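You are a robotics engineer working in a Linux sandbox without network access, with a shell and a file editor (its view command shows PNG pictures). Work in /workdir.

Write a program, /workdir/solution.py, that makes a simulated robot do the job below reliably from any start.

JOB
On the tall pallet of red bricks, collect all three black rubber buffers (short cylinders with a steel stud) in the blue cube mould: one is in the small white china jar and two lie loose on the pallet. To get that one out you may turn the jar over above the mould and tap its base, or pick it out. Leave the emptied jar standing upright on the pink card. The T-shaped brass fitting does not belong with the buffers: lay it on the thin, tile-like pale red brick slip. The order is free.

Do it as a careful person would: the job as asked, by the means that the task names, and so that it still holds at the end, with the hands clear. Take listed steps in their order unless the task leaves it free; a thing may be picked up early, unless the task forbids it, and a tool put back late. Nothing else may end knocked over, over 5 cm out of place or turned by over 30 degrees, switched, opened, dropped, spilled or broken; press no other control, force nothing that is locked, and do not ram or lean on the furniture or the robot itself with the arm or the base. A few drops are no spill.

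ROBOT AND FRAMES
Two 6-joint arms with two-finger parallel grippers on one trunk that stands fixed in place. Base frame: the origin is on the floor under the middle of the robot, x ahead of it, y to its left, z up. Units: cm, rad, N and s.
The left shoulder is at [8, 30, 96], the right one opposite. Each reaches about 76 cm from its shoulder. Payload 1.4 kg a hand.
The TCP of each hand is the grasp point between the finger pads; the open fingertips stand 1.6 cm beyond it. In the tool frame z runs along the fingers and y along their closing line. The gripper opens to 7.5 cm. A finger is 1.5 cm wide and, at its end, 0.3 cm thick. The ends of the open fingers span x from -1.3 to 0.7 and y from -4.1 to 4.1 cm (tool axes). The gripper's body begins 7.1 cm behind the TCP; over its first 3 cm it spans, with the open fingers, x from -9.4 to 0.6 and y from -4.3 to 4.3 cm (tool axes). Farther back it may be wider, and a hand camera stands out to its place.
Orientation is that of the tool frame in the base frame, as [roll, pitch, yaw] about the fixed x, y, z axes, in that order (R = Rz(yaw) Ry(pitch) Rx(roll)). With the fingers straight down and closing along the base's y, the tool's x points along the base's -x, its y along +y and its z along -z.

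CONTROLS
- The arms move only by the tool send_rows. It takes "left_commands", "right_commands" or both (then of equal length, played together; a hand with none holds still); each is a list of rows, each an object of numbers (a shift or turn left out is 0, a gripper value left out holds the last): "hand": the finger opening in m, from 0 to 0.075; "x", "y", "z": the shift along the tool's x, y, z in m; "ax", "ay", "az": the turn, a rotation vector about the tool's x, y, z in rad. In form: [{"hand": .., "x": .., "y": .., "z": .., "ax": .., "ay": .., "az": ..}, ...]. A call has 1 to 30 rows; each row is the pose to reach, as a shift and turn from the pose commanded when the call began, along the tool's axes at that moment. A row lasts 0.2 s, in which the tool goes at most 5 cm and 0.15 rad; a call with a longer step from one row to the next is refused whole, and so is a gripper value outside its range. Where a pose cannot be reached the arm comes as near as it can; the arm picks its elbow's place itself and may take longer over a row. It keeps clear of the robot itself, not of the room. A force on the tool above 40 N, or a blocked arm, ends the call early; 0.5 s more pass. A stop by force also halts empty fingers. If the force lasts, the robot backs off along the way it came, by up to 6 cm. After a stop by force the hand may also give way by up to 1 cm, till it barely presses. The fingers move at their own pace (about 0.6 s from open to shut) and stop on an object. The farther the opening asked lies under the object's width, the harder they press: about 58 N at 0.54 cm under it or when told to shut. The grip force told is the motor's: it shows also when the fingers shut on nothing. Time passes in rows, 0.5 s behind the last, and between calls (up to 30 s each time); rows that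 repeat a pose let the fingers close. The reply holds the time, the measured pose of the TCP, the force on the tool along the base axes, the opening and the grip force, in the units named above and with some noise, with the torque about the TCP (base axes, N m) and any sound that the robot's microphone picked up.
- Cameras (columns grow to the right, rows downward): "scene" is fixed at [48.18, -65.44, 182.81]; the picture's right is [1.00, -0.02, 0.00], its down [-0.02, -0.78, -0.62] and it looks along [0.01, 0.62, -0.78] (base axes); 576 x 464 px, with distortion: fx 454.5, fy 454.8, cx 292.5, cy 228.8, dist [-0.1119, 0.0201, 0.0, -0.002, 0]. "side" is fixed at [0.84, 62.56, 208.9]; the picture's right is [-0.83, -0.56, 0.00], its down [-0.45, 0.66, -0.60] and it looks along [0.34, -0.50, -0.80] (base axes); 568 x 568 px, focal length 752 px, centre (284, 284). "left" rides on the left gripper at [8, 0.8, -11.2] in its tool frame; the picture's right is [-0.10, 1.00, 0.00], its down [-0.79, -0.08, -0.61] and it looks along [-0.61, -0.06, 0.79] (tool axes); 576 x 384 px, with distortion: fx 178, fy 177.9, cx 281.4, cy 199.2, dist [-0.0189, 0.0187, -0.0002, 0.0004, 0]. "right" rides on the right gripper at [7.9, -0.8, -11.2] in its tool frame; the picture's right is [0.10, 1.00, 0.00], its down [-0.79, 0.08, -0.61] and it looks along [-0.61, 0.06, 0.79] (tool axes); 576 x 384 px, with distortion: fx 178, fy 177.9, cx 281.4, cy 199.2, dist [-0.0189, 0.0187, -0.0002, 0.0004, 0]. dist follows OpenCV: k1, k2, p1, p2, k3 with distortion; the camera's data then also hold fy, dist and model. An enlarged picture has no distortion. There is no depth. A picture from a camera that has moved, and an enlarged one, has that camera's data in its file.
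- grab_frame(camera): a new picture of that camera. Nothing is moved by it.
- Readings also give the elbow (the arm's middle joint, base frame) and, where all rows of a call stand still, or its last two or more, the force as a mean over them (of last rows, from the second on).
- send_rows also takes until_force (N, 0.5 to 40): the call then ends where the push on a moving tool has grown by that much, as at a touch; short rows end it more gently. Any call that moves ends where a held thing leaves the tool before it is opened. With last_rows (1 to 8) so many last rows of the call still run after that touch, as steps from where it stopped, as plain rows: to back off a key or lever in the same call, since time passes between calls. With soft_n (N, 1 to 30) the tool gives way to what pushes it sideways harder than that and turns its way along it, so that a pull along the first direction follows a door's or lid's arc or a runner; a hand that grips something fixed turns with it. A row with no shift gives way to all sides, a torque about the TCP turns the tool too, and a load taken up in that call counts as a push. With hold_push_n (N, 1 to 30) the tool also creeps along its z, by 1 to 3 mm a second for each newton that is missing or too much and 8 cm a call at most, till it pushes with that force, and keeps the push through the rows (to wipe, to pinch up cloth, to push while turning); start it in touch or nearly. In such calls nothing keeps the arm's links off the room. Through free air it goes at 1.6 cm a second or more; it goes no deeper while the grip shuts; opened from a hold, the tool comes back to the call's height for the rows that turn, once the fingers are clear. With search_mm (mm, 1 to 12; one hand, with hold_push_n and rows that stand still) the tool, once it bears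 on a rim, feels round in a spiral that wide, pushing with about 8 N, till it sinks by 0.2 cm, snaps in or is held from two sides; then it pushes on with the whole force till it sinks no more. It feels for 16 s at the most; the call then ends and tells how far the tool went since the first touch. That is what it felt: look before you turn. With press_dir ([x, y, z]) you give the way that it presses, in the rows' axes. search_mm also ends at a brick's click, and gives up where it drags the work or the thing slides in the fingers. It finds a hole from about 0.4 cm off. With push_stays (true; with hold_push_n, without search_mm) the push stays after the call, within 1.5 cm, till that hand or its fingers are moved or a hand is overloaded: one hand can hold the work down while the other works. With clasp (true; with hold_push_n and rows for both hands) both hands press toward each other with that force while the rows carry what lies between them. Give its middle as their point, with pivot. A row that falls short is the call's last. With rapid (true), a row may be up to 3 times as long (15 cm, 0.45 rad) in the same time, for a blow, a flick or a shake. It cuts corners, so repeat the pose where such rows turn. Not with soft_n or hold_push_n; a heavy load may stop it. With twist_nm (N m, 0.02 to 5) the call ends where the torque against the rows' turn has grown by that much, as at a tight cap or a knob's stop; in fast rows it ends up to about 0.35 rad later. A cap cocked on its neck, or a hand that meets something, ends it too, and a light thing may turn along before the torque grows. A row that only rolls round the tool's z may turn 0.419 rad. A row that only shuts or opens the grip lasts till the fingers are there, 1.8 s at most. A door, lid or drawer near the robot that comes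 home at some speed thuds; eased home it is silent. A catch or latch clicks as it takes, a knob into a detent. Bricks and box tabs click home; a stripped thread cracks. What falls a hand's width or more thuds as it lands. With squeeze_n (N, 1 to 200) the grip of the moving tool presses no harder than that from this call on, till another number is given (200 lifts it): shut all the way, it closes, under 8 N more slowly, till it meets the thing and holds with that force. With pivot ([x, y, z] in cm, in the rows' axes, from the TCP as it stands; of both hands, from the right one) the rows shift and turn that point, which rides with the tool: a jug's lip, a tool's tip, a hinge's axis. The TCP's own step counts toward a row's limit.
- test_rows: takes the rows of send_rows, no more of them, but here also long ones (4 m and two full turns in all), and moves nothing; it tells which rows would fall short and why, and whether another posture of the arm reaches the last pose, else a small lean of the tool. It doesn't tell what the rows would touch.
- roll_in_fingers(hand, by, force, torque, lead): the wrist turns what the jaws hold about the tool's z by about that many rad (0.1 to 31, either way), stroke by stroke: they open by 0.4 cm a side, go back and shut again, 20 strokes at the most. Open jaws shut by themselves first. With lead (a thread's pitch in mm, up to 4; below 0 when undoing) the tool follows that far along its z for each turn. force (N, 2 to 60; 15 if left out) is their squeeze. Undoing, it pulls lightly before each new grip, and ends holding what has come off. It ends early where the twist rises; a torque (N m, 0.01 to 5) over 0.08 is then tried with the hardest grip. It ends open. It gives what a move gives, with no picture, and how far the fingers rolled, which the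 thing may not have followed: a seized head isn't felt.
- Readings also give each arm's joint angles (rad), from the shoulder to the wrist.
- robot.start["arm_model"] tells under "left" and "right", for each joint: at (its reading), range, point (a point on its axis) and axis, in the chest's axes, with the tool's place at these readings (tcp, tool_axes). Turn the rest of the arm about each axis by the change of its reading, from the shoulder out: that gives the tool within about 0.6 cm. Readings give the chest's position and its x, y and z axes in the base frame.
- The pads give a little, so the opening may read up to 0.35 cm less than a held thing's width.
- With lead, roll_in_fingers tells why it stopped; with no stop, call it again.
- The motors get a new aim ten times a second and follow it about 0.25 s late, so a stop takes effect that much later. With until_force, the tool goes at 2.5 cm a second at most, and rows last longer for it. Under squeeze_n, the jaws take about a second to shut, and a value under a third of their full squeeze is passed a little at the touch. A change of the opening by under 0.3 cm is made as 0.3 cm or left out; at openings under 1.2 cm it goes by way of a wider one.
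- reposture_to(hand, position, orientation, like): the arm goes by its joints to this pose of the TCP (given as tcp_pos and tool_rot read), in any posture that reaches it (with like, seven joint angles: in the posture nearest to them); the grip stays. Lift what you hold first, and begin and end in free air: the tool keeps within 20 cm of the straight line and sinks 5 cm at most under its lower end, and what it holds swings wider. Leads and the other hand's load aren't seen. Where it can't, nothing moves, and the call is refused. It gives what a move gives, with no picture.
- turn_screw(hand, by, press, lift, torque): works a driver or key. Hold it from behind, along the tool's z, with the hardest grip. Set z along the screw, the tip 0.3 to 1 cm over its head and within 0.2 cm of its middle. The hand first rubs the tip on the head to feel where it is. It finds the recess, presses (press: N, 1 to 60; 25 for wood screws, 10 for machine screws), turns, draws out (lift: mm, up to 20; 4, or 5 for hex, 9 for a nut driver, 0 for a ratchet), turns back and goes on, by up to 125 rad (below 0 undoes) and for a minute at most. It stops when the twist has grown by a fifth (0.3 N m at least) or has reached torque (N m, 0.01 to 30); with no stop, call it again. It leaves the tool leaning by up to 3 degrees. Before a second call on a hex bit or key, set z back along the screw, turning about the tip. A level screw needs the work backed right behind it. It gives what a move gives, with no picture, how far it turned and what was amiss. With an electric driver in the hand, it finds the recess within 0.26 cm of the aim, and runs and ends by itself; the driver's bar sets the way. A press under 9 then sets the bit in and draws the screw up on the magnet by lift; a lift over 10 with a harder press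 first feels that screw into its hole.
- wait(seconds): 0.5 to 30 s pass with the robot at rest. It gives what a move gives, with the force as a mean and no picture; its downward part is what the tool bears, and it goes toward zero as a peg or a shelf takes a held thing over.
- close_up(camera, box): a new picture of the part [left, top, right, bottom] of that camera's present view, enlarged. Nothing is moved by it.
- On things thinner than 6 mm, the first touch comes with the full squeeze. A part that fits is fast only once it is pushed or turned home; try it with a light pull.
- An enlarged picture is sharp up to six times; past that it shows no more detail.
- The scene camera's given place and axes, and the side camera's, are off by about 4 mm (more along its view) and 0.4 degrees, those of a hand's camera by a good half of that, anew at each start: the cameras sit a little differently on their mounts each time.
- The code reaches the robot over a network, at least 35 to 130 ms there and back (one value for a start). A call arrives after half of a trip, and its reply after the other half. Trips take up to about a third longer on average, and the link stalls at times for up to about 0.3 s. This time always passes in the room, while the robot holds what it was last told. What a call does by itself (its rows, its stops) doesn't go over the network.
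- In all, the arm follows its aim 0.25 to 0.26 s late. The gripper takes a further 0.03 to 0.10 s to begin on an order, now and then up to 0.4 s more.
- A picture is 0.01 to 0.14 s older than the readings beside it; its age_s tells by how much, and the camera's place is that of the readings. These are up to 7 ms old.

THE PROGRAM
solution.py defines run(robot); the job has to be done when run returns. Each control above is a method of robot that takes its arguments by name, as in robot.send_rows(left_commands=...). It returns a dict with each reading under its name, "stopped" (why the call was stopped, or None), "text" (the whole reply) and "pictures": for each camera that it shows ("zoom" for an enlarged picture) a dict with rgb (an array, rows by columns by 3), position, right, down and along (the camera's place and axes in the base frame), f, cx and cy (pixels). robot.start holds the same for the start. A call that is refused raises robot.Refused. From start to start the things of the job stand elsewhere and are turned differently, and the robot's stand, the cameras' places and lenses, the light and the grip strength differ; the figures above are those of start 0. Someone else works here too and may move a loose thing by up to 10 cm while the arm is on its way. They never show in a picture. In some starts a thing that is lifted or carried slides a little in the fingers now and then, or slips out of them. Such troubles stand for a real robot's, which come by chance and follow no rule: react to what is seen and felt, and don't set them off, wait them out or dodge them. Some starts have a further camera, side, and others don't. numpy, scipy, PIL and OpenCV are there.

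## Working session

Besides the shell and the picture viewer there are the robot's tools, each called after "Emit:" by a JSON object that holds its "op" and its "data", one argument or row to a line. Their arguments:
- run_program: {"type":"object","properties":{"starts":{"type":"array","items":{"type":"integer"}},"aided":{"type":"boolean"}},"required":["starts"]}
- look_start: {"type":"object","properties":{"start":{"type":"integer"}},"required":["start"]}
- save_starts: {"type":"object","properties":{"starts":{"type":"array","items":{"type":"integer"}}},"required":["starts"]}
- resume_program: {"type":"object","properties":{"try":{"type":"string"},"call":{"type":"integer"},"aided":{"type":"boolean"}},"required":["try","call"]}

Start 0 reads:
clock: 0.0
left_tcp_pos: [30.66, 29.8, 88.48]
left_tool_rot: [-3.137, 0.005, 3.131]
left_force: [-0.3, -0.8, 0.2]
left_torque: [0.02, -0.03, 0.02]
left_gripper_width: 7.49
left_finger_force: 0.0
left_joint angles: [0.005, 0.138, 0.0, 2.065, 0.934, 1.566, -0.003]
left_elbow: [11.59, 30.02, 122.2]
right_tcp_pos: [30.61, -30.01, 88.46]
right_tool_rot: [3.133, 0.002, 3.14]
right_force: [-0.8, -0.9, -0.1]
right_torque: [-0.03, 0.0, 0.03]
right_gripper_width: 7.49
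right_finger_force: 0.0
right_joint angles: [-0.005, 0.14, 0.0, 2.065, 0.935, 1.562, -0.003]
right_elbow: [11.7, -30.0, 122.11]
chest position: [0.01, 0.0, 95.99]
chest axes: [[1.0, 0.0, 0.0], [0.0, 1.0, 0.0], [0.0, 0.0, 1.0]]
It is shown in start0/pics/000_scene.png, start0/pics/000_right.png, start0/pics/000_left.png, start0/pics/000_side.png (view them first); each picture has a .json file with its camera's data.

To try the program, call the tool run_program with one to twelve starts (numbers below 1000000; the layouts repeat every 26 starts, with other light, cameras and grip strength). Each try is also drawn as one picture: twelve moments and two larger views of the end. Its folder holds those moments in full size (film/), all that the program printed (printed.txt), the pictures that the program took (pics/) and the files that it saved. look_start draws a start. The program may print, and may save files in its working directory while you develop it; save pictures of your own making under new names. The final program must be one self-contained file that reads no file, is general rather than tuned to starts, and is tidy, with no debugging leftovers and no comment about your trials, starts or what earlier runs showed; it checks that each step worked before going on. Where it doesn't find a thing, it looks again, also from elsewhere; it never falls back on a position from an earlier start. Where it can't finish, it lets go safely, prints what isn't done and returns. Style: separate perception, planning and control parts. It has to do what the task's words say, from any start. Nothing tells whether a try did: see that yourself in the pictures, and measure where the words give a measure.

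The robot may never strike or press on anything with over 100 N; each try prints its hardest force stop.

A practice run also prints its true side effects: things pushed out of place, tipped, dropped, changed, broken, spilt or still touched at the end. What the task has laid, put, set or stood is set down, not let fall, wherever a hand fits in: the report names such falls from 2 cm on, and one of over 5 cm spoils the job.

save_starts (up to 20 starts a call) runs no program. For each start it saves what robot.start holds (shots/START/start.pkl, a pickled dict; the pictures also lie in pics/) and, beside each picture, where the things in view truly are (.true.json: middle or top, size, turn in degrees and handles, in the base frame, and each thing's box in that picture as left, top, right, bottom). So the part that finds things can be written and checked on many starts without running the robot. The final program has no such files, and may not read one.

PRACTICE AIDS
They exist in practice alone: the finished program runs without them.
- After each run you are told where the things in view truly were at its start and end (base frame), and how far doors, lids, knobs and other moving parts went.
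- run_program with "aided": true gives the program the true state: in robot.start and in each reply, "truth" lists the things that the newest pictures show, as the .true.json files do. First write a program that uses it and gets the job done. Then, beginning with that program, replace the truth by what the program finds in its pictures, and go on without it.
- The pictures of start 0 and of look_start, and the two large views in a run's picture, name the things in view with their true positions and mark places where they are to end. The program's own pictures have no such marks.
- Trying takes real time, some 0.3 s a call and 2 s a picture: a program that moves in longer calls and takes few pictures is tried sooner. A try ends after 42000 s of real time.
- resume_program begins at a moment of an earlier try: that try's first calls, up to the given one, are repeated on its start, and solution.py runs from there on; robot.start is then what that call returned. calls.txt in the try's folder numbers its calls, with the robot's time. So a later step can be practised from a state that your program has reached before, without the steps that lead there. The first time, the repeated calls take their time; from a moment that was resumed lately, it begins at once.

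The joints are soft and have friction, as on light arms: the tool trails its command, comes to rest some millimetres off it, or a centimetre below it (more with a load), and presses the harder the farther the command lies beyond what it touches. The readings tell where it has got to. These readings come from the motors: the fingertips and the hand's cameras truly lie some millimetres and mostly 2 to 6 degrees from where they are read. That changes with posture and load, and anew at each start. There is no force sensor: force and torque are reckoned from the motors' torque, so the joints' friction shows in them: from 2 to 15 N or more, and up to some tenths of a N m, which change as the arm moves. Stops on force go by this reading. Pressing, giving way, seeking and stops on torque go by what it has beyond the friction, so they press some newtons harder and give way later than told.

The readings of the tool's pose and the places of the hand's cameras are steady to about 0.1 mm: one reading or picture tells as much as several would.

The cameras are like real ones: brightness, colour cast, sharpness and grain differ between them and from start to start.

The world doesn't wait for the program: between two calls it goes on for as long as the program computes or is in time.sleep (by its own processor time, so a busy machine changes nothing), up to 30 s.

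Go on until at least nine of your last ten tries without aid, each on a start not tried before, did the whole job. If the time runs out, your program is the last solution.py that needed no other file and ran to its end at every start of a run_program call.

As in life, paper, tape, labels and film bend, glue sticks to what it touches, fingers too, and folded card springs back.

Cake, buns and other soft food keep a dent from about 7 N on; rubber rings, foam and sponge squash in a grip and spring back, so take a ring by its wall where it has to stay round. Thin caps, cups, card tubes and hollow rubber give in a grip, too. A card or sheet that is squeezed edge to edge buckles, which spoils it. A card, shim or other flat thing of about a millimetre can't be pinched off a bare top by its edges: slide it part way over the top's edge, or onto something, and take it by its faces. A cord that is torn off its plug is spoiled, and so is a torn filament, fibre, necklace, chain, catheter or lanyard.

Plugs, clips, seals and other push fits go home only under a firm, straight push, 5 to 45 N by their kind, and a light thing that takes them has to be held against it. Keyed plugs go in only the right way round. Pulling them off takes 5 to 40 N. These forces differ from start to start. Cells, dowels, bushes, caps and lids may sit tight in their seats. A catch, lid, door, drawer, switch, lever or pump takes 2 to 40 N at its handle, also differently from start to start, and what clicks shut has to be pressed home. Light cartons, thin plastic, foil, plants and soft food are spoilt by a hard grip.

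```bash
cd /workdir; ls -laR . | head -50; cat start0/pics/*.json | head -150; nproc; free -g; python3 -V; python3 -c "import cv2, scipy, numpy; print(cv2.__version__, scipy.__version__, numpy.__version__)"; pip list 2>/dev/null
```

```text
.:
total 16
drwxr-xr-x  4 agent agent 4096 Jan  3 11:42 .
drwxr-xr-x 22 root  root  4096 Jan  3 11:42 ..
drwxr-xr-x  2 agent agent 4096 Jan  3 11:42 pics
drwxr-xr-x  3 agent agent 4096 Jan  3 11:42 start0

./pics:
total 8
drwxr-xr-x 2 agent agent 4096 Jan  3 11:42 .
drwxr-xr-x 4 agent agent 4096 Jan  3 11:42 ..

./start0:
total 12
drwxr-xr-x 3 agent agent 4096 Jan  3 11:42 .
drwxr-xr-x 4 agent agent 4096 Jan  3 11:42 ..
drwxr-xr-x 2 agent agent 4096 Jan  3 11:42 pics

./start0/pics:
total 1420
drwxr-xr-x 2 agent agent   4096 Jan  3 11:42 .
drwxr-xr-x 3 agent agent   4096 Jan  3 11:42 ..
-rw-r--r-- 1 agent agent    276 Jan  1  1970 000_left.json
-rw-r--r-- 1 agent agent 272468 Jan  1  1970 000_left.png
-rw-r--r-- 1 agent agent    273 Jan  1  1970 000_right.json
-rw-r--r-- 1 agent agent 260985 Jan  1  1970 000_right.png
-rw-r--r-- 1 agent agent    271 Jan  1  1970 000_scene.json
-rw-r--r-- 1 agent agent 404558 Jan  1  1970 000_scene.png
-rw-r--r-- 1 agent agent    194 Jan  1  1970 000_side.json
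-rw-r--r-- 1 agent agent 486902 Jan  1  1970 000_side.png
{"position": [22.66, 30.61, 99.63], "right": [0.1074, 0.9942, -0.0043], "down": [0.7832, -0.0819, 0.6164], "along": [0.6124, -0.0697, -0.7874], "f": 178.0, "cx": 281.4, "cy": 199.2, "fy": 177.9, "dist": [-0.0189, 0.0187, -0.0002, 0.0004, 0], "model": "radial", "age_s": 0.035}{"position": [22.6, -31.03, 99.6], "right": [-0.0963, 0.9953, 0.0073], "down": [0.7864, 0.0715, 0.6136], "along": [0.6102, 0.0649, -0.7896], "f": 178.0, "cx": 281.4, "cy": 199.2, "fy": 177.9, "dist": [-0.0189, 0.0187, -0.0002, 0.0004, 0], "model": "radial", "age_s": 0.042}{"position": [48.18, -65.44, 182.81], "right": [0.9998, -0.0196, 0.0], "down": [-0.0154, -0.782, -0.6231], "along": [0.0122, 0.6229, -0.7822], "f": 454.5, "cx": 292.5, "cy": 228.8, "fy": 454.8, "dist": [-0.1119, 0.0201, 0.0, -0.002, 0], "model": "radial", "age_s": 0.066}{"position": [0.84, 62.56, 208.9], "right": [-0.8259, -0.5638, 0.0], "down": [-0.4513, 0.6611, -0.5994], "along": [0.338, -0.4951, -0.8004], "f": 752.2, "cx": 284.0, "cy": 284.0, "age_s": 0.085}2
               total        used        free      shared  buff/cache   available
Mem:               3           0           3           0           0           3
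Swap:              0           0           0
Python 3.13.15
4.12.0 1.16.1 2.3.5
```

View /workdir/start0/pics/000_scene.png

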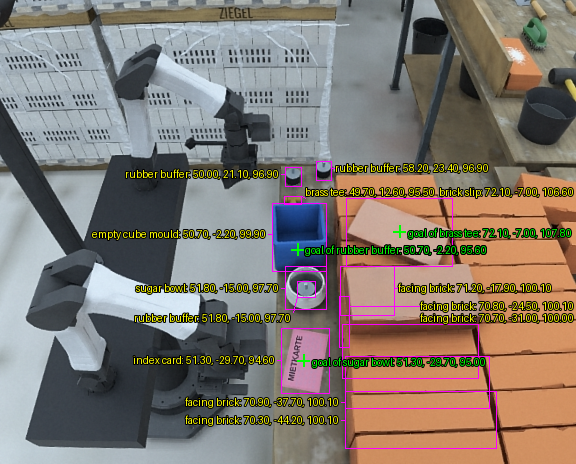

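View /workdir/start0/pics/000_right.png

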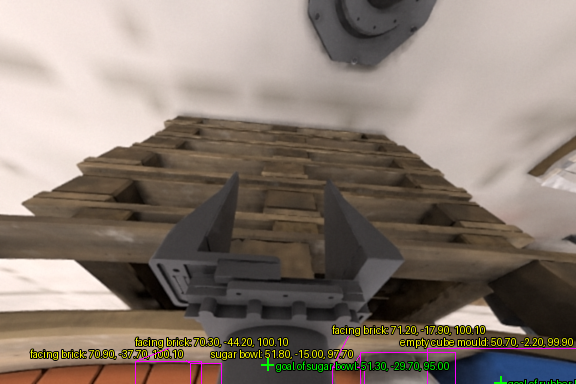

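View /workdir/start0/pics/000_left.png

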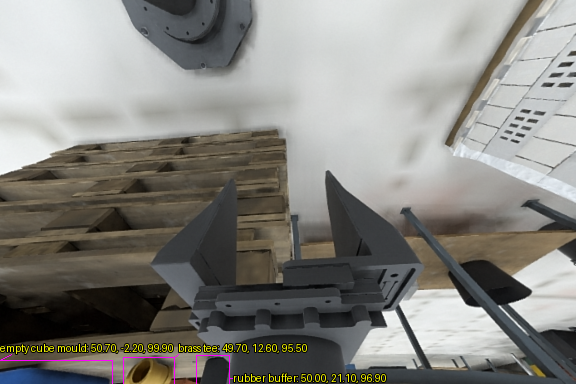

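View /workdir/start0/pics/000_side.png

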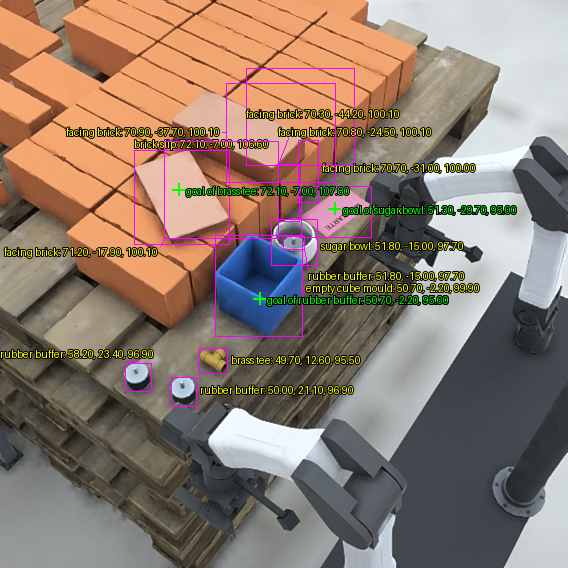

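Emit:
{"op": "save_starts", "data": {
  "starts": [0,1,2,3,4,5,6,7,8,9,10,11,12,13,14,15,16,17,18,19]
}}

```text
shots/0: start.pkl, pics/000_scene.true.json, pics/000_right.true.json, pics/000_left.true.json, pics/000_side.true.json
shots/1: start.pkl, pics/000_scene.true.json, pics/000_right.true.json, pics/000_left.true.json, pics/000_side.true.json
shots/2: start.pkl, pics/000_scene.true.json, pics/000_right.true.json, pics/000_left.true.json, pics/000_side.true.json
shots/3: start.pkl, pics/000_scene.true.json, pics/000_right.true.json, pics/000_left.true.json, pics/000_side.true.json
shots/4: start.pkl, pics/000_scene.true.json, pics/000_right.true.json, pics/000_left.true.json, pics/000_side.true.json
shots/5: start.pkl, pics/000_scene.true.json, pics/000_right.true.json, pics/000_left.true.json, pics/000_side.true.json
shots/6: start.pkl, pics/000_scene.true.json, pics/000_right.true.json, pics/000_left.true.json, pics/000_side.true.json
shots/7: start.pkl, pics/000_scene.true.json, pics/000_right.true.json, pics/000_left.true.json, pics/000_side.true.json
shots/8: start.pkl, pics/000_scene.true.json, pics/000_right.true.json, pics/000_left.true.json, pics/000_side.true.json
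shots/9: start.pkl, pics/000_scene.true.json, pics/000_right.true.json, pics/000_left.true.json, pics/000_side.true.json
shots/10: start.pkl, pics/000_scene.true.json, pics/000_right.true.json, pics/000_left.true.json, pics/000_side.true.json
shots/11: start.pkl, pics/000_scene.true.json, pics/000_right.true.json, pics/000_left.true.json, pics/000_side.true.json
shots/12: start.pkl, pics/000_scene.true.json, pics/000_right.true.json, pics/000_left.true.json, pics/000_side.true.json
shots/13: start.pkl, pics/000_scene.true.json, pics/000_right.true.json, pics/000_left.true.json, pics/000_side.true.json
shots/14: start.pkl, pics/000_scene.true.json, pics/000_right.true.json, pics/000_left.true.json, pics/000_side.true.json
shots/15: start.pkl, pics/000_scene.true.json, pics/000_right.true.json, pics/000_left.true.json, pics/000_side.true.json
shots/16: start.pkl, pics/000_scene.true.json, pics/000_right.true.json, pics/000_left.true.json, pics/000_side.true.json
shots/17: start.pkl, pics/000_scene.true.json, pics/000_right.true.json, pics/000_left.true.json, pics/000_side.true.json
shots/18: start.pkl, pics/000_scene.true.json, pics/000_right.true.json, pics/000_left.true.json, pics/000_side.true.json
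shots/19: start.pkl, pics/000_scene.true.json, pics/000_right.true.json, pics/000_left.true.json, pics/000_side.true.json
```

```bash
cd /workdir; ls -R shots/0 shots/1; python3 -c "
import json
for n in ['scene','side','left']:
    d=json.load(open(f'shots/0/pics/000_{n}.true.json'))
    print(n); 
    for t in (d if isinstance(d,list) else d.items()): print('  ',t)
import pickle
s=pickle.load(open('shots/0/start.pkl','rb'))
for k,v in s.items():
    if k=='pictures':
        for c,p in v.items(): print(c,{a:(b if a!='rgb' else b.shape) for a,b in p.items()})
    else: print(k,repr(v))
"
```

```text
shots/0:
pics
start.pkl

shots/0/pics:
000_left.json
000_left.png
000_left.true.json
000_right.json
000_right.png
000_right.true.json
000_scene.json
000_scene.png
000_scene.true.json
000_side.json
000_side.png
000_side.true.json

shots/1:
pics
start.pkl

shots/1/pics:
000_left.json
000_left.png
000_left.true.json
000_right.json
000_right.png
000_right.true.json
000_scene.json
000_scene.png
000_scene.true.json
000_side.json
000_side.png
000_side.true.json
scene
   ('time_s', 0.0)
   ('things', [{'name': 'rubber buffer', 'centre': [51.8, -15.0, 97.7], 'size': [3.9, 3.9, 4.8], 'yaw': 89.0, 'tilt': 0, 'foot_top_z': [95.3, 100.1], 'box': [297, 281, 315, 297]}, {'name': 'empty cube mould', 'centre': [50.7, -2.2, 99.9], 'size': [11.6, 11.6, 10.8], 'yaw': -88.0, 'tilt': 0, 'foot_top_z': [94.5, 105.3], 'box': [272, 203, 326, 271]}, {'name': 'rubber buffer', 'centre': [50.0, 21.1, 96.9], 'size': [3.9, 3.9, 4.8], 'yaw': -165.0, 'tilt': 0, 'foot_top_z': [94.5, 99.3], 'box': [285, 167, 301, 186]}, {'name': 'rubber buffer', 'centre': [58.2, 23.4, 96.9], 'size': [3.9, 3.9, 4.8], 'yaw': -40.0, 'tilt': 0, 'foot_top_z': [94.5, 99.3], 'box': [316, 161, 331, 180]}, {'name': 'sugar bowl', 'centre':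 [51.8, -15.0, 97.7], 'size': [8.9, 8.9, 6.5], 'yaw': 89.0, 'tilt': 0, 'foot_top_z': [94.5, 101.0], 'box': [285, 266, 326, 309]}, {'name': 'index card', 'centre': [51.3, -29.7, 94.6], 'size': [12.7, 7.6, 0.2], 'yaw': 78.0, 'tilt': 0, 'foot_top_z': [94.5, 94.7], 'box': [281, 328, 329, 393]}, {'name': 'brass tee', 'centre': [49.7, 12.6, 95.5], 'size': [4.7, 3.4, 2.1], 'yaw': 179.0, 'tilt': 0, 'foot_top_z': [94.5, 96.6], 'box': [284, 196, 301, 204]}, {'name': 'brick slip', 'centre': [72.1, -7.0, 106.6], 'size': [20.0, 11.2, 1.8], 'yaw': 150.0, 'tilt': 0, 'foot_top_z': [105.7, 107.5], 'box': [346, 198, 452, 266]}, {'name': 'facing brick', 'centre': [70.7, -31.0, 100.0], 'size': [23.8, 11.0, 6.4], 'yaw': 178.0, 'tilt': 90, 'foot_top_z': [94.5, 105.5], 'box': [342, 324, 478, 378]}, {'name': 'facing brick', 'centre': [70.8, -24.5, 100.1], 'size': [23.8, 11.2, 6.4], 'yaw': 178.0, 'tilt': 90, 'foot_top_z': [94.5, 105.7], 'box': [339, 296, 349, 347]}, {'name': 'facing brick', 'centre': [70.9, -37.7, 100.1], 'size': [23.8, 11.2, 6.4], 'yaw': 178.0, 'tilt': 90, 'foot_top_z': [94.5, 105.7], 'box': [345, 356, 489, 408]}, {'name': 'facing brick', 'centre': [70.3, -44.2, 100.1], 'size': [23.8, 11.2, 6.4], 'yaw': 178.0, 'tilt': 90, 'foot_top_z': [94.5, 105.7], 'box': [345, 391, 496, 448]}, {'name': 'facing brick', 'centre': [71.2, -17.9, 100.1], 'size': [23.8, 11.2, 6.4], 'yaw': 179.0, 'tilt': 90, 'foot_top_z': [94.5, 105.7], 'box': [340, 266, 394, 315]}])
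side
   ('time_s', 0.0)
   ('things', [{'name': 'rubber buffer', 'centre': [51.8, -15.0, 97.7], 'size': [3.9, 3.9, 4.8], 'yaw': 89.0, 'tilt': 0, 'foot_top_z': [95.3, 100.1], 'box': [283, 236, 304, 249]}, {'name': 'empty cube mould', 'centre': [50.7, -2.2, 99.9], 'size': [11.6, 11.6, 10.8], 'yaw': -88.0, 'tilt': 0, 'foot_top_z': [94.5, 105.3], 'box': [215, 235, 302, 336]}, {'name': 'rubber buffer', 'centre': [50.0, 21.1, 96.9], 'size': [3.9, 3.9, 4.8], 'yaw': -165.0, 'tilt': 0, 'foot_top_z': [94.5, 99.3], 'box': [171, 377, 196, 406]}, {'name': 'rubber buffer', 'centre': [58.2, 23.4, 96.9], 'size': [3.9, 3.9, 4.8], 'yaw': -40.0, 'tilt': 0, 'foot_top_z': [94.5, 99.3], 'box': [125, 363, 151, 391]}, {'name': 'sugar bowl', 'centre': [51.8, -15.0, 97.7], 'size': [8.9, 8.9, 6.5], 'yaw': 89.0, 'tilt': 0, 'foot_top_z': [94.5, 101.0], 'box': [271, 219, 317, 265]}, {'name': 'index card', 'centre': [51.3, -29.7, 94.6], 'size': [12.7, 7.6, 0.2], 'yaw': 78.0, 'tilt': 0, 'foot_top_z': [94.5, 94.7], 'box': [301, 186, 371, 237]}, {'name': 'brass tee', 'centre': [49.7, 12.6, 95.5], 'size': [4.7, 3.4, 2.1], 'yaw': 179.0, 'tilt': 0, 'foot_top_z': [94.5, 96.6], 'box': [199, 348, 227, 373]}, {'name': 'brick slip', 'centre': [72.1, -7.0, 106.6], 'size': [20.0, 11.2, 1.8], 'yaw': 150.0, 'tilt': 0, 'foot_top_z': [105.7, 107.5], 'box': [134, 150, 229, 244]}, {'name': 'facing brick', 'centre': [70.7, -31.0, 100.0], 'size': [23.8, 11.0, 6.4], 'yaw': 178.0, 'tilt': 90, 'foot_top_z': [94.5, 105.5], 'box': [298, 140, 318, 202]}, {'name': 'facing brick', 'centre': [70.8, -24.5, 100.1], 'size': [23.8, 11.2, 6.4], 'yaw': 178.0, 'tilt': 90, 'foot_top_z': [94.5, 105.7], 'box': [278, 164, 299, 221]}, {'name': 'facing brick', 'centre': [70.9, -37.7, 100.1], 'size': [23.8, 11.2, 6.4], 'yaw': 178.0, 'tilt': 90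, 'foot_top_z': [94.5, 105.7], 'box': [226, 83, 335, 182]}, {'name': 'facing brick', 'centre': [70.3, -44.2, 100.1], 'size': [23.8, 11.2, 6.4], 'yaw': 178.0, 'tilt': 90, 'foot_top_z': [94.5, 105.7], 'box': [246, 68, 354, 165]}, {'name': 'facing brick', 'centre': [71.2, -17.9, 100.1], 'size': [23.8, 11.2, 6.4], 'yaw': 179.0, 'tilt': 90, 'foot_top_z': [94.5, 105.7], 'box': [164, 141, 278, 238]}])
left
   ('time_s', 0.0)
   ('things', [{'name': 'rubber buffer', 'centre': [51.8, -15.0, 97.7], 'size': [3.9, 3.9, 4.8], 'yaw': 89.0, 'tilt': 0, 'foot_top_z': [95.3, 100.1]}, {'name': 'empty cube mould', 'centre': [50.7, -2.2, 99.9], 'size': [11.6, 11.6, 10.8], 'yaw': -88.0, 'tilt': 0, 'foot_top_z': [94.5, 105.3], 'box': [-89, 360, 112, 446]}, {'name': 'rubber buffer', 'centre': [50.0, 21.1, 96.9], 'size': [3.9, 3.9, 4.8], 'yaw': -165.0, 'tilt': 0, 'foot_top_z': [94.5, 99.3], 'box': [196, 355, 229, 402]}, {'name': 'rubber buffer', 'centre': [58.2, 23.4, 96.9], 'size': [3.9, 3.9, 4.8], 'yaw': -40.0, 'tilt': 0, 'foot_top_z': [94.5, 99.3]}, {'name': 'sugar bowl', 'centre': [51.8, -15.0, 97.7], 'size': [8.9, 8.9, 6.5], 'yaw': 89.0, 'tilt': 0, 'foot_top_z': [94.5, 101.0]}, {'name': 'index card', 'centre': [51.3, -29.7, 94.6], 'size': [12.7, 7.6, 0.2], 'yaw': 78.0, 'tilt': 0, 'foot_top_z': [94.5, 94.7]}, {'name': 'brass tee', 'centre': [49.7, 12.6, 95.5], 'size': [4.7, 3.4, 2.1], 'yaw': 179.0, 'tilt': 0, 'foot_top_z': [94.5, 96.6], 'box': [123, 357, 174, 394]}, {'name': 'brick slip', 'centre': [72.1, -7.0, 106.6], 'size': [20.0, 11.2, 1.8], 'yaw': 150.0, 'tilt': 0, 'foot_top_z': [105.7, 107.5]}, {'name': 'facing brick', 'centre': [70.7, -31.0, 100.0], 'size': [23.8, 11.0, 6.4], 'yaw': 178.0, 'tilt': 90, 'foot_top_z': [94.5, 105.5]}, {'name': 'facing brick', 'centre': [70.8, -24.5, 100.1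], 'size': [23.8, 11.2, 6.4], 'yaw': 178.0, 'tilt': 90, 'foot_top_z': [94.5, 105.7]}, {'name': 'facing brick', 'centre': [70.9, -37.7, 100.1], 'size': [23.8, 11.2, 6.4], 'yaw': 178.0, 'tilt': 90, 'foot_top_z': [94.5, 105.7]}, {'name': 'facing brick', 'centre': [70.3, -44.2, 100.1], 'size': [23.8, 11.2, 6.4], 'yaw': 178.0, 'tilt': 90, 'foot_top_z': [94.5, 105.7]}, {'name': 'facing brick', 'centre': [71.2, -17.9, 100.1], 'size': [23.8, 11.2, 6.4], 'yaw': 179.0, 'tilt': 90, 'foot_top_z': [94.5, 105.7]}])
stopped None
text 'clock: 0.0\nleft_tcp_pos: [30.66, 29.8, 88.48]\nleft_tool_rot: [-3.137, 0.005, 3.131]\nleft_force: [-0.3, -0.8, 0.2]\nleft_torque: [0.02, -0.03, 0.02]\nleft_gripper_width: 7.49\nleft_finger_force: 0.0\nleft_joint angles: [0.005, 0.138, 0.0, 2.065, 0.934, 1.566, -0.003]\nleft_elbow: [11.59, 30.02, 122.2]\nright_tcp_pos: [30.61, -30.01, 88.46]\nright_tool_rot: [3.133, 0.002, 3.14]\nright_force: [-0.8, -0.9, -0.1]\nright_torque: [-0.03, 0.0, 0.03]\nright_gripper_width: 7.49\nright_finger_force: 0.0\nright_joint angles: [-0.005, 0.14, 0.0, 2.065, 0.935, 1.562, -0.003]\nright_elbow: [11.7, -30.0, 122.11]\nchest position: [0.01, 0.0, 95.99]\nchest axes: [[1.0, 0.0, 0.0], [0.0, 1.0, 0.0], [0.0, 0.0, 1.0]]'
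clock 0.0
left_tcp_pos [30.66, 29.8, 88.48]
left_tool_rot [-3.137, 0.005, 3.131]
left_force [-0.3, -0.8, 0.2]
left_torque [0.02, -0.03, 0.02]
left_gripper_width 7.49
left_finger_force 0.0
left_joint angles [0.005, 0.138, 0.0, 2.065, 0.934, 1.566, -0.003]
left_elbow [11.59, 30.02, 122.2]
right_tcp_pos [30.61, -30.01, 88.46]
right_tool_rot [3.133, 0.002, 3.14]
right_force [-0.8, -0.9, -0.1]
right_torque [-0.03, 0.0, 0.03]
right_gripper_width 7.49
right_finger_force 0.0
right_joint angles [-0.005, 0.14, 0.0, 2.065, 0.935, 1.562, -0.003]
right_elbow [11.7, -30.0, 122.11]
chest position [0.01, 0.0, 95.99]
chest axes [[1.0, 0.0, 0.0], [0.0, 1.0, 0.0], [0.0, 0.0, 1.0]]
scene {'position': array([ 48.18, -65.44, 182.81]), 'right': array([ 0.9998, -0.0196,  0.    ]), 'down': array([-0.0154, -0.782 , -0.6231]), 'along': array([ 0.0122,  0.6229, -0.7822]), 'f': 454.5, 'cx': 292.5, 'cy': 228.8, 'fy': 454.8, 'dist': array([-0.1119,  0.0201,  0.    , -0.002 ,  0.    ]), 'model': 'radial', 'age_s': 0.066, 'rgb': (464, 576, 3)}
right {'position': array([ 22.6 , -31.03,  99.6 ]), 'right': array([-0.0963,  0.9953,  0.0073]), 'down': array([0.7864, 0.0715, 0.6136]), 'along': array([ 0.6102,  0.0649, -0.7896]), 'f': 178.0, 'cx': 281.4, 'cy': 199.2, 'fy': 177.9, 'dist': array([-0.0189,  0.0187, -0.0002,  0.0004,  0.    ]), 'model': 'radial', 'age_s': 0.042, 'rgb': (384, 576, 3)}
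left {'position': array([22.66, 30.61, 99.63]), 'right': array([ 0.1074,  0.9942, -0.0043]), 'down': array([ 0.7832, -0.0819,  0.6164]), 'along': array([ 0.6124, -0.0697, -0.7874]), 'f': 178.0, 'cx': 281.4, 'cy': 199.2, 'fy': 177.9, 'dist': array([-0.0189,  0.0187, -0.0002,  0.0004,  0.    ]), 'model': 'radial', 'age_s': 0.035, 'rgb': (384, 576, 3)}
side {'position': array([  0.84,  62.56, 208.9 ]), 'right': array([-0.8259, -0.5638,  0.    ]), 'down': array([-0.4513,  0.6611, -0.5994]), 'along': array([ 0.338 , -0.4951, -0.8004]), 'f': 752.2, 'cx': 284.0, 'cy': 284.0, 'age_s': 0.085, 'rgb': (568, 568, 3)}
arm_model {'left': {'at': [0.00541, 0.13753, 0.0, 2.0649, 0.9334, 1.56626, -0.00436], 'range': [[-2.58309, 3.01942], [-1.53589, 2.05949], [0.0, 0.0], [0.03491, 3.05433], [-1.53589, 1.53589], [0.03491, 3.10669], [-2.05949, 2.05949]], 'point': [[6.0, 30.0, -4.09], [8.0, 29.99, 0.0], [8.0, 29.99, 0.0], [11.62, 29.97, 26.15], [34.93, 29.84, 16.53], [38.93, 29.82, 9.15], [35.0, 29.82, 5.6]], 'axis': [[0.0, 0.0, -1.0], [0.0055, 1.0, 0.0], [0.0, 0.0, 0.0], [0.0055, 1.0, 0.0], [0.0055, 1.0, 0.0], [1.0, -0.0055, 0.0058], [-0.0058, 0.0046, 1.0]], 'slides': [False, False, False, False, False, False, False], 'tcp': [30.67, 29.81, -7.53], 'tool_axes': [[-0.9999, 0.0098, -0.0058], [0.0099, 0.9999, -0.0045], [0.0058, -0.0046, -1.0]]}, 'right': {'at': [-0.00489, 0.1391, 0.0, 2.06542, 0.9355, 1.56294, -0.00367], 'range': [[-2.58309, 3.01942], [-1.53589, 2.05949], [0.0, 0.0], [0.03491, 3.05433], [-1.53589, 1.53589], [0.03491, 3.10669], [-2.05949, 2.05949]], 'point': [[6.0, -30.0, -4.09], [8.0, -30.01, 0.0], [8.0, -30.01, 0.0], [11.66, -30.03, 26.15], [34.95, -30.14, 16.47], [38.92, -30.16, 9.08], [34.97, -30.12, 5.54]], 'axis': [[0.0, 0.0, 1.0], [0.0049, 1.0, 0.0], [0.0, 0.0, 0.0], [0.0049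, 1.0, 0.0], [0.0049, 1.0, 0.0], [-1.0, 0.0049, -0.0017], [0.0018, 0.0079, -1.0]], 'slides': [False, False, False, False, False, False, False], 'tcp': [30.6, -30.01, -7.56], 'tool_axes': [[-1.0, 0.0013, -0.0017], [0.0013, 1.0, 0.0079], [0.0018, 0.0079, -1.0]]}}
```

Emit:
{"op": "save_starts", "data": {
  "starts": [20,21,22,23,24,25,26,27,28,29,30,31,32,33,34,35,36,37,38,39]
}}

```text
shots/20: start.pkl, pics/000_scene.true.json, pics/000_right.true.json, pics/000_left.true.json, pics/000_side.true.json
shots/21: start.pkl, pics/000_scene.true.json, pics/000_right.true.json, pics/000_left.true.json, pics/000_side.true.json
shots/22: start.pkl, pics/000_scene.true.json, pics/000_right.true.json, pics/000_left.true.json, pics/000_side.true.json
shots/23: start.pkl, pics/000_scene.true.json, pics/000_right.true.json, pics/000_left.true.json, pics/000_side.true.json
shots/24: start.pkl, pics/000_scene.true.json, pics/000_right.true.json, pics/000_left.true.json, pics/000_side.true.json
shots/25: start.pkl, pics/000_scene.true.json, pics/000_right.true.json, pics/000_left.true.json, pics/000_side.true.json
shots/26: start.pkl, pics/000_scene.true.json, pics/000_right.true.json, pics/000_left.true.json, pics/000_side.true.json
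shots/27: start.pkl, pics/000_scene.true.json, pics/000_right.true.json, pics/000_left.true.json, pics/000_side.true.json
shots/28: start.pkl, pics/000_scene.true.json, pics/000_right.true.json, pics/000_left.true.json, pics/000_side.true.json
shots/29: start.pkl, pics/000_scene.true.json, pics/000_right.true.json, pics/000_left.true.json, pics/000_side.true.json
shots/30: start.pkl, pics/000_scene.true.json, pics/000_right.true.json, pics/000_left.true.json, pics/000_side.true.json
shots/31: start.pkl, pics/000_scene.true.json, pics/000_right.true.json, pics/000_left.true.json, pics/000_side.true.json
shots/32: start.pkl, pics/000_scene.true.json, pics/000_right.true.json, pics/000_left.true.json, pics/000_side.true.json
shots/33: start.pkl, pics/000_scene.true.json, pics/000_right.true.json, pics/000_left.true.json, pics/000_side.true.json
shots/34: start.pkl, pics/000_scene.true.json, pics/000_right.true.json, pics/000_left.true.json, pics/000_side.true.json
shots/35: start.pkl, pics/000_scene.true.json, pics/000_right.true.json, pics/000_left.true.json, pics/000_side.true.json
shots/36: start.pkl, pics/000_scene.true.json, pics/000_right.true.json, pics/000_left.true.json, pics/000_side.true.json
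shots/37: start.pkl, pics/000_scene.true.json, pics/000_right.true.json, pics/000_left.true.json, pics/000_side.true.json
shots/38: start.pkl, pics/000_scene.true.json, pics/000_right.true.json, pics/000_left.true.json, pics/000_side.true.json
shots/39: start.pkl, pics/000_scene.true.json, pics/000_right.true.json, pics/000_left.true.json, pics/000_side.true.json
```

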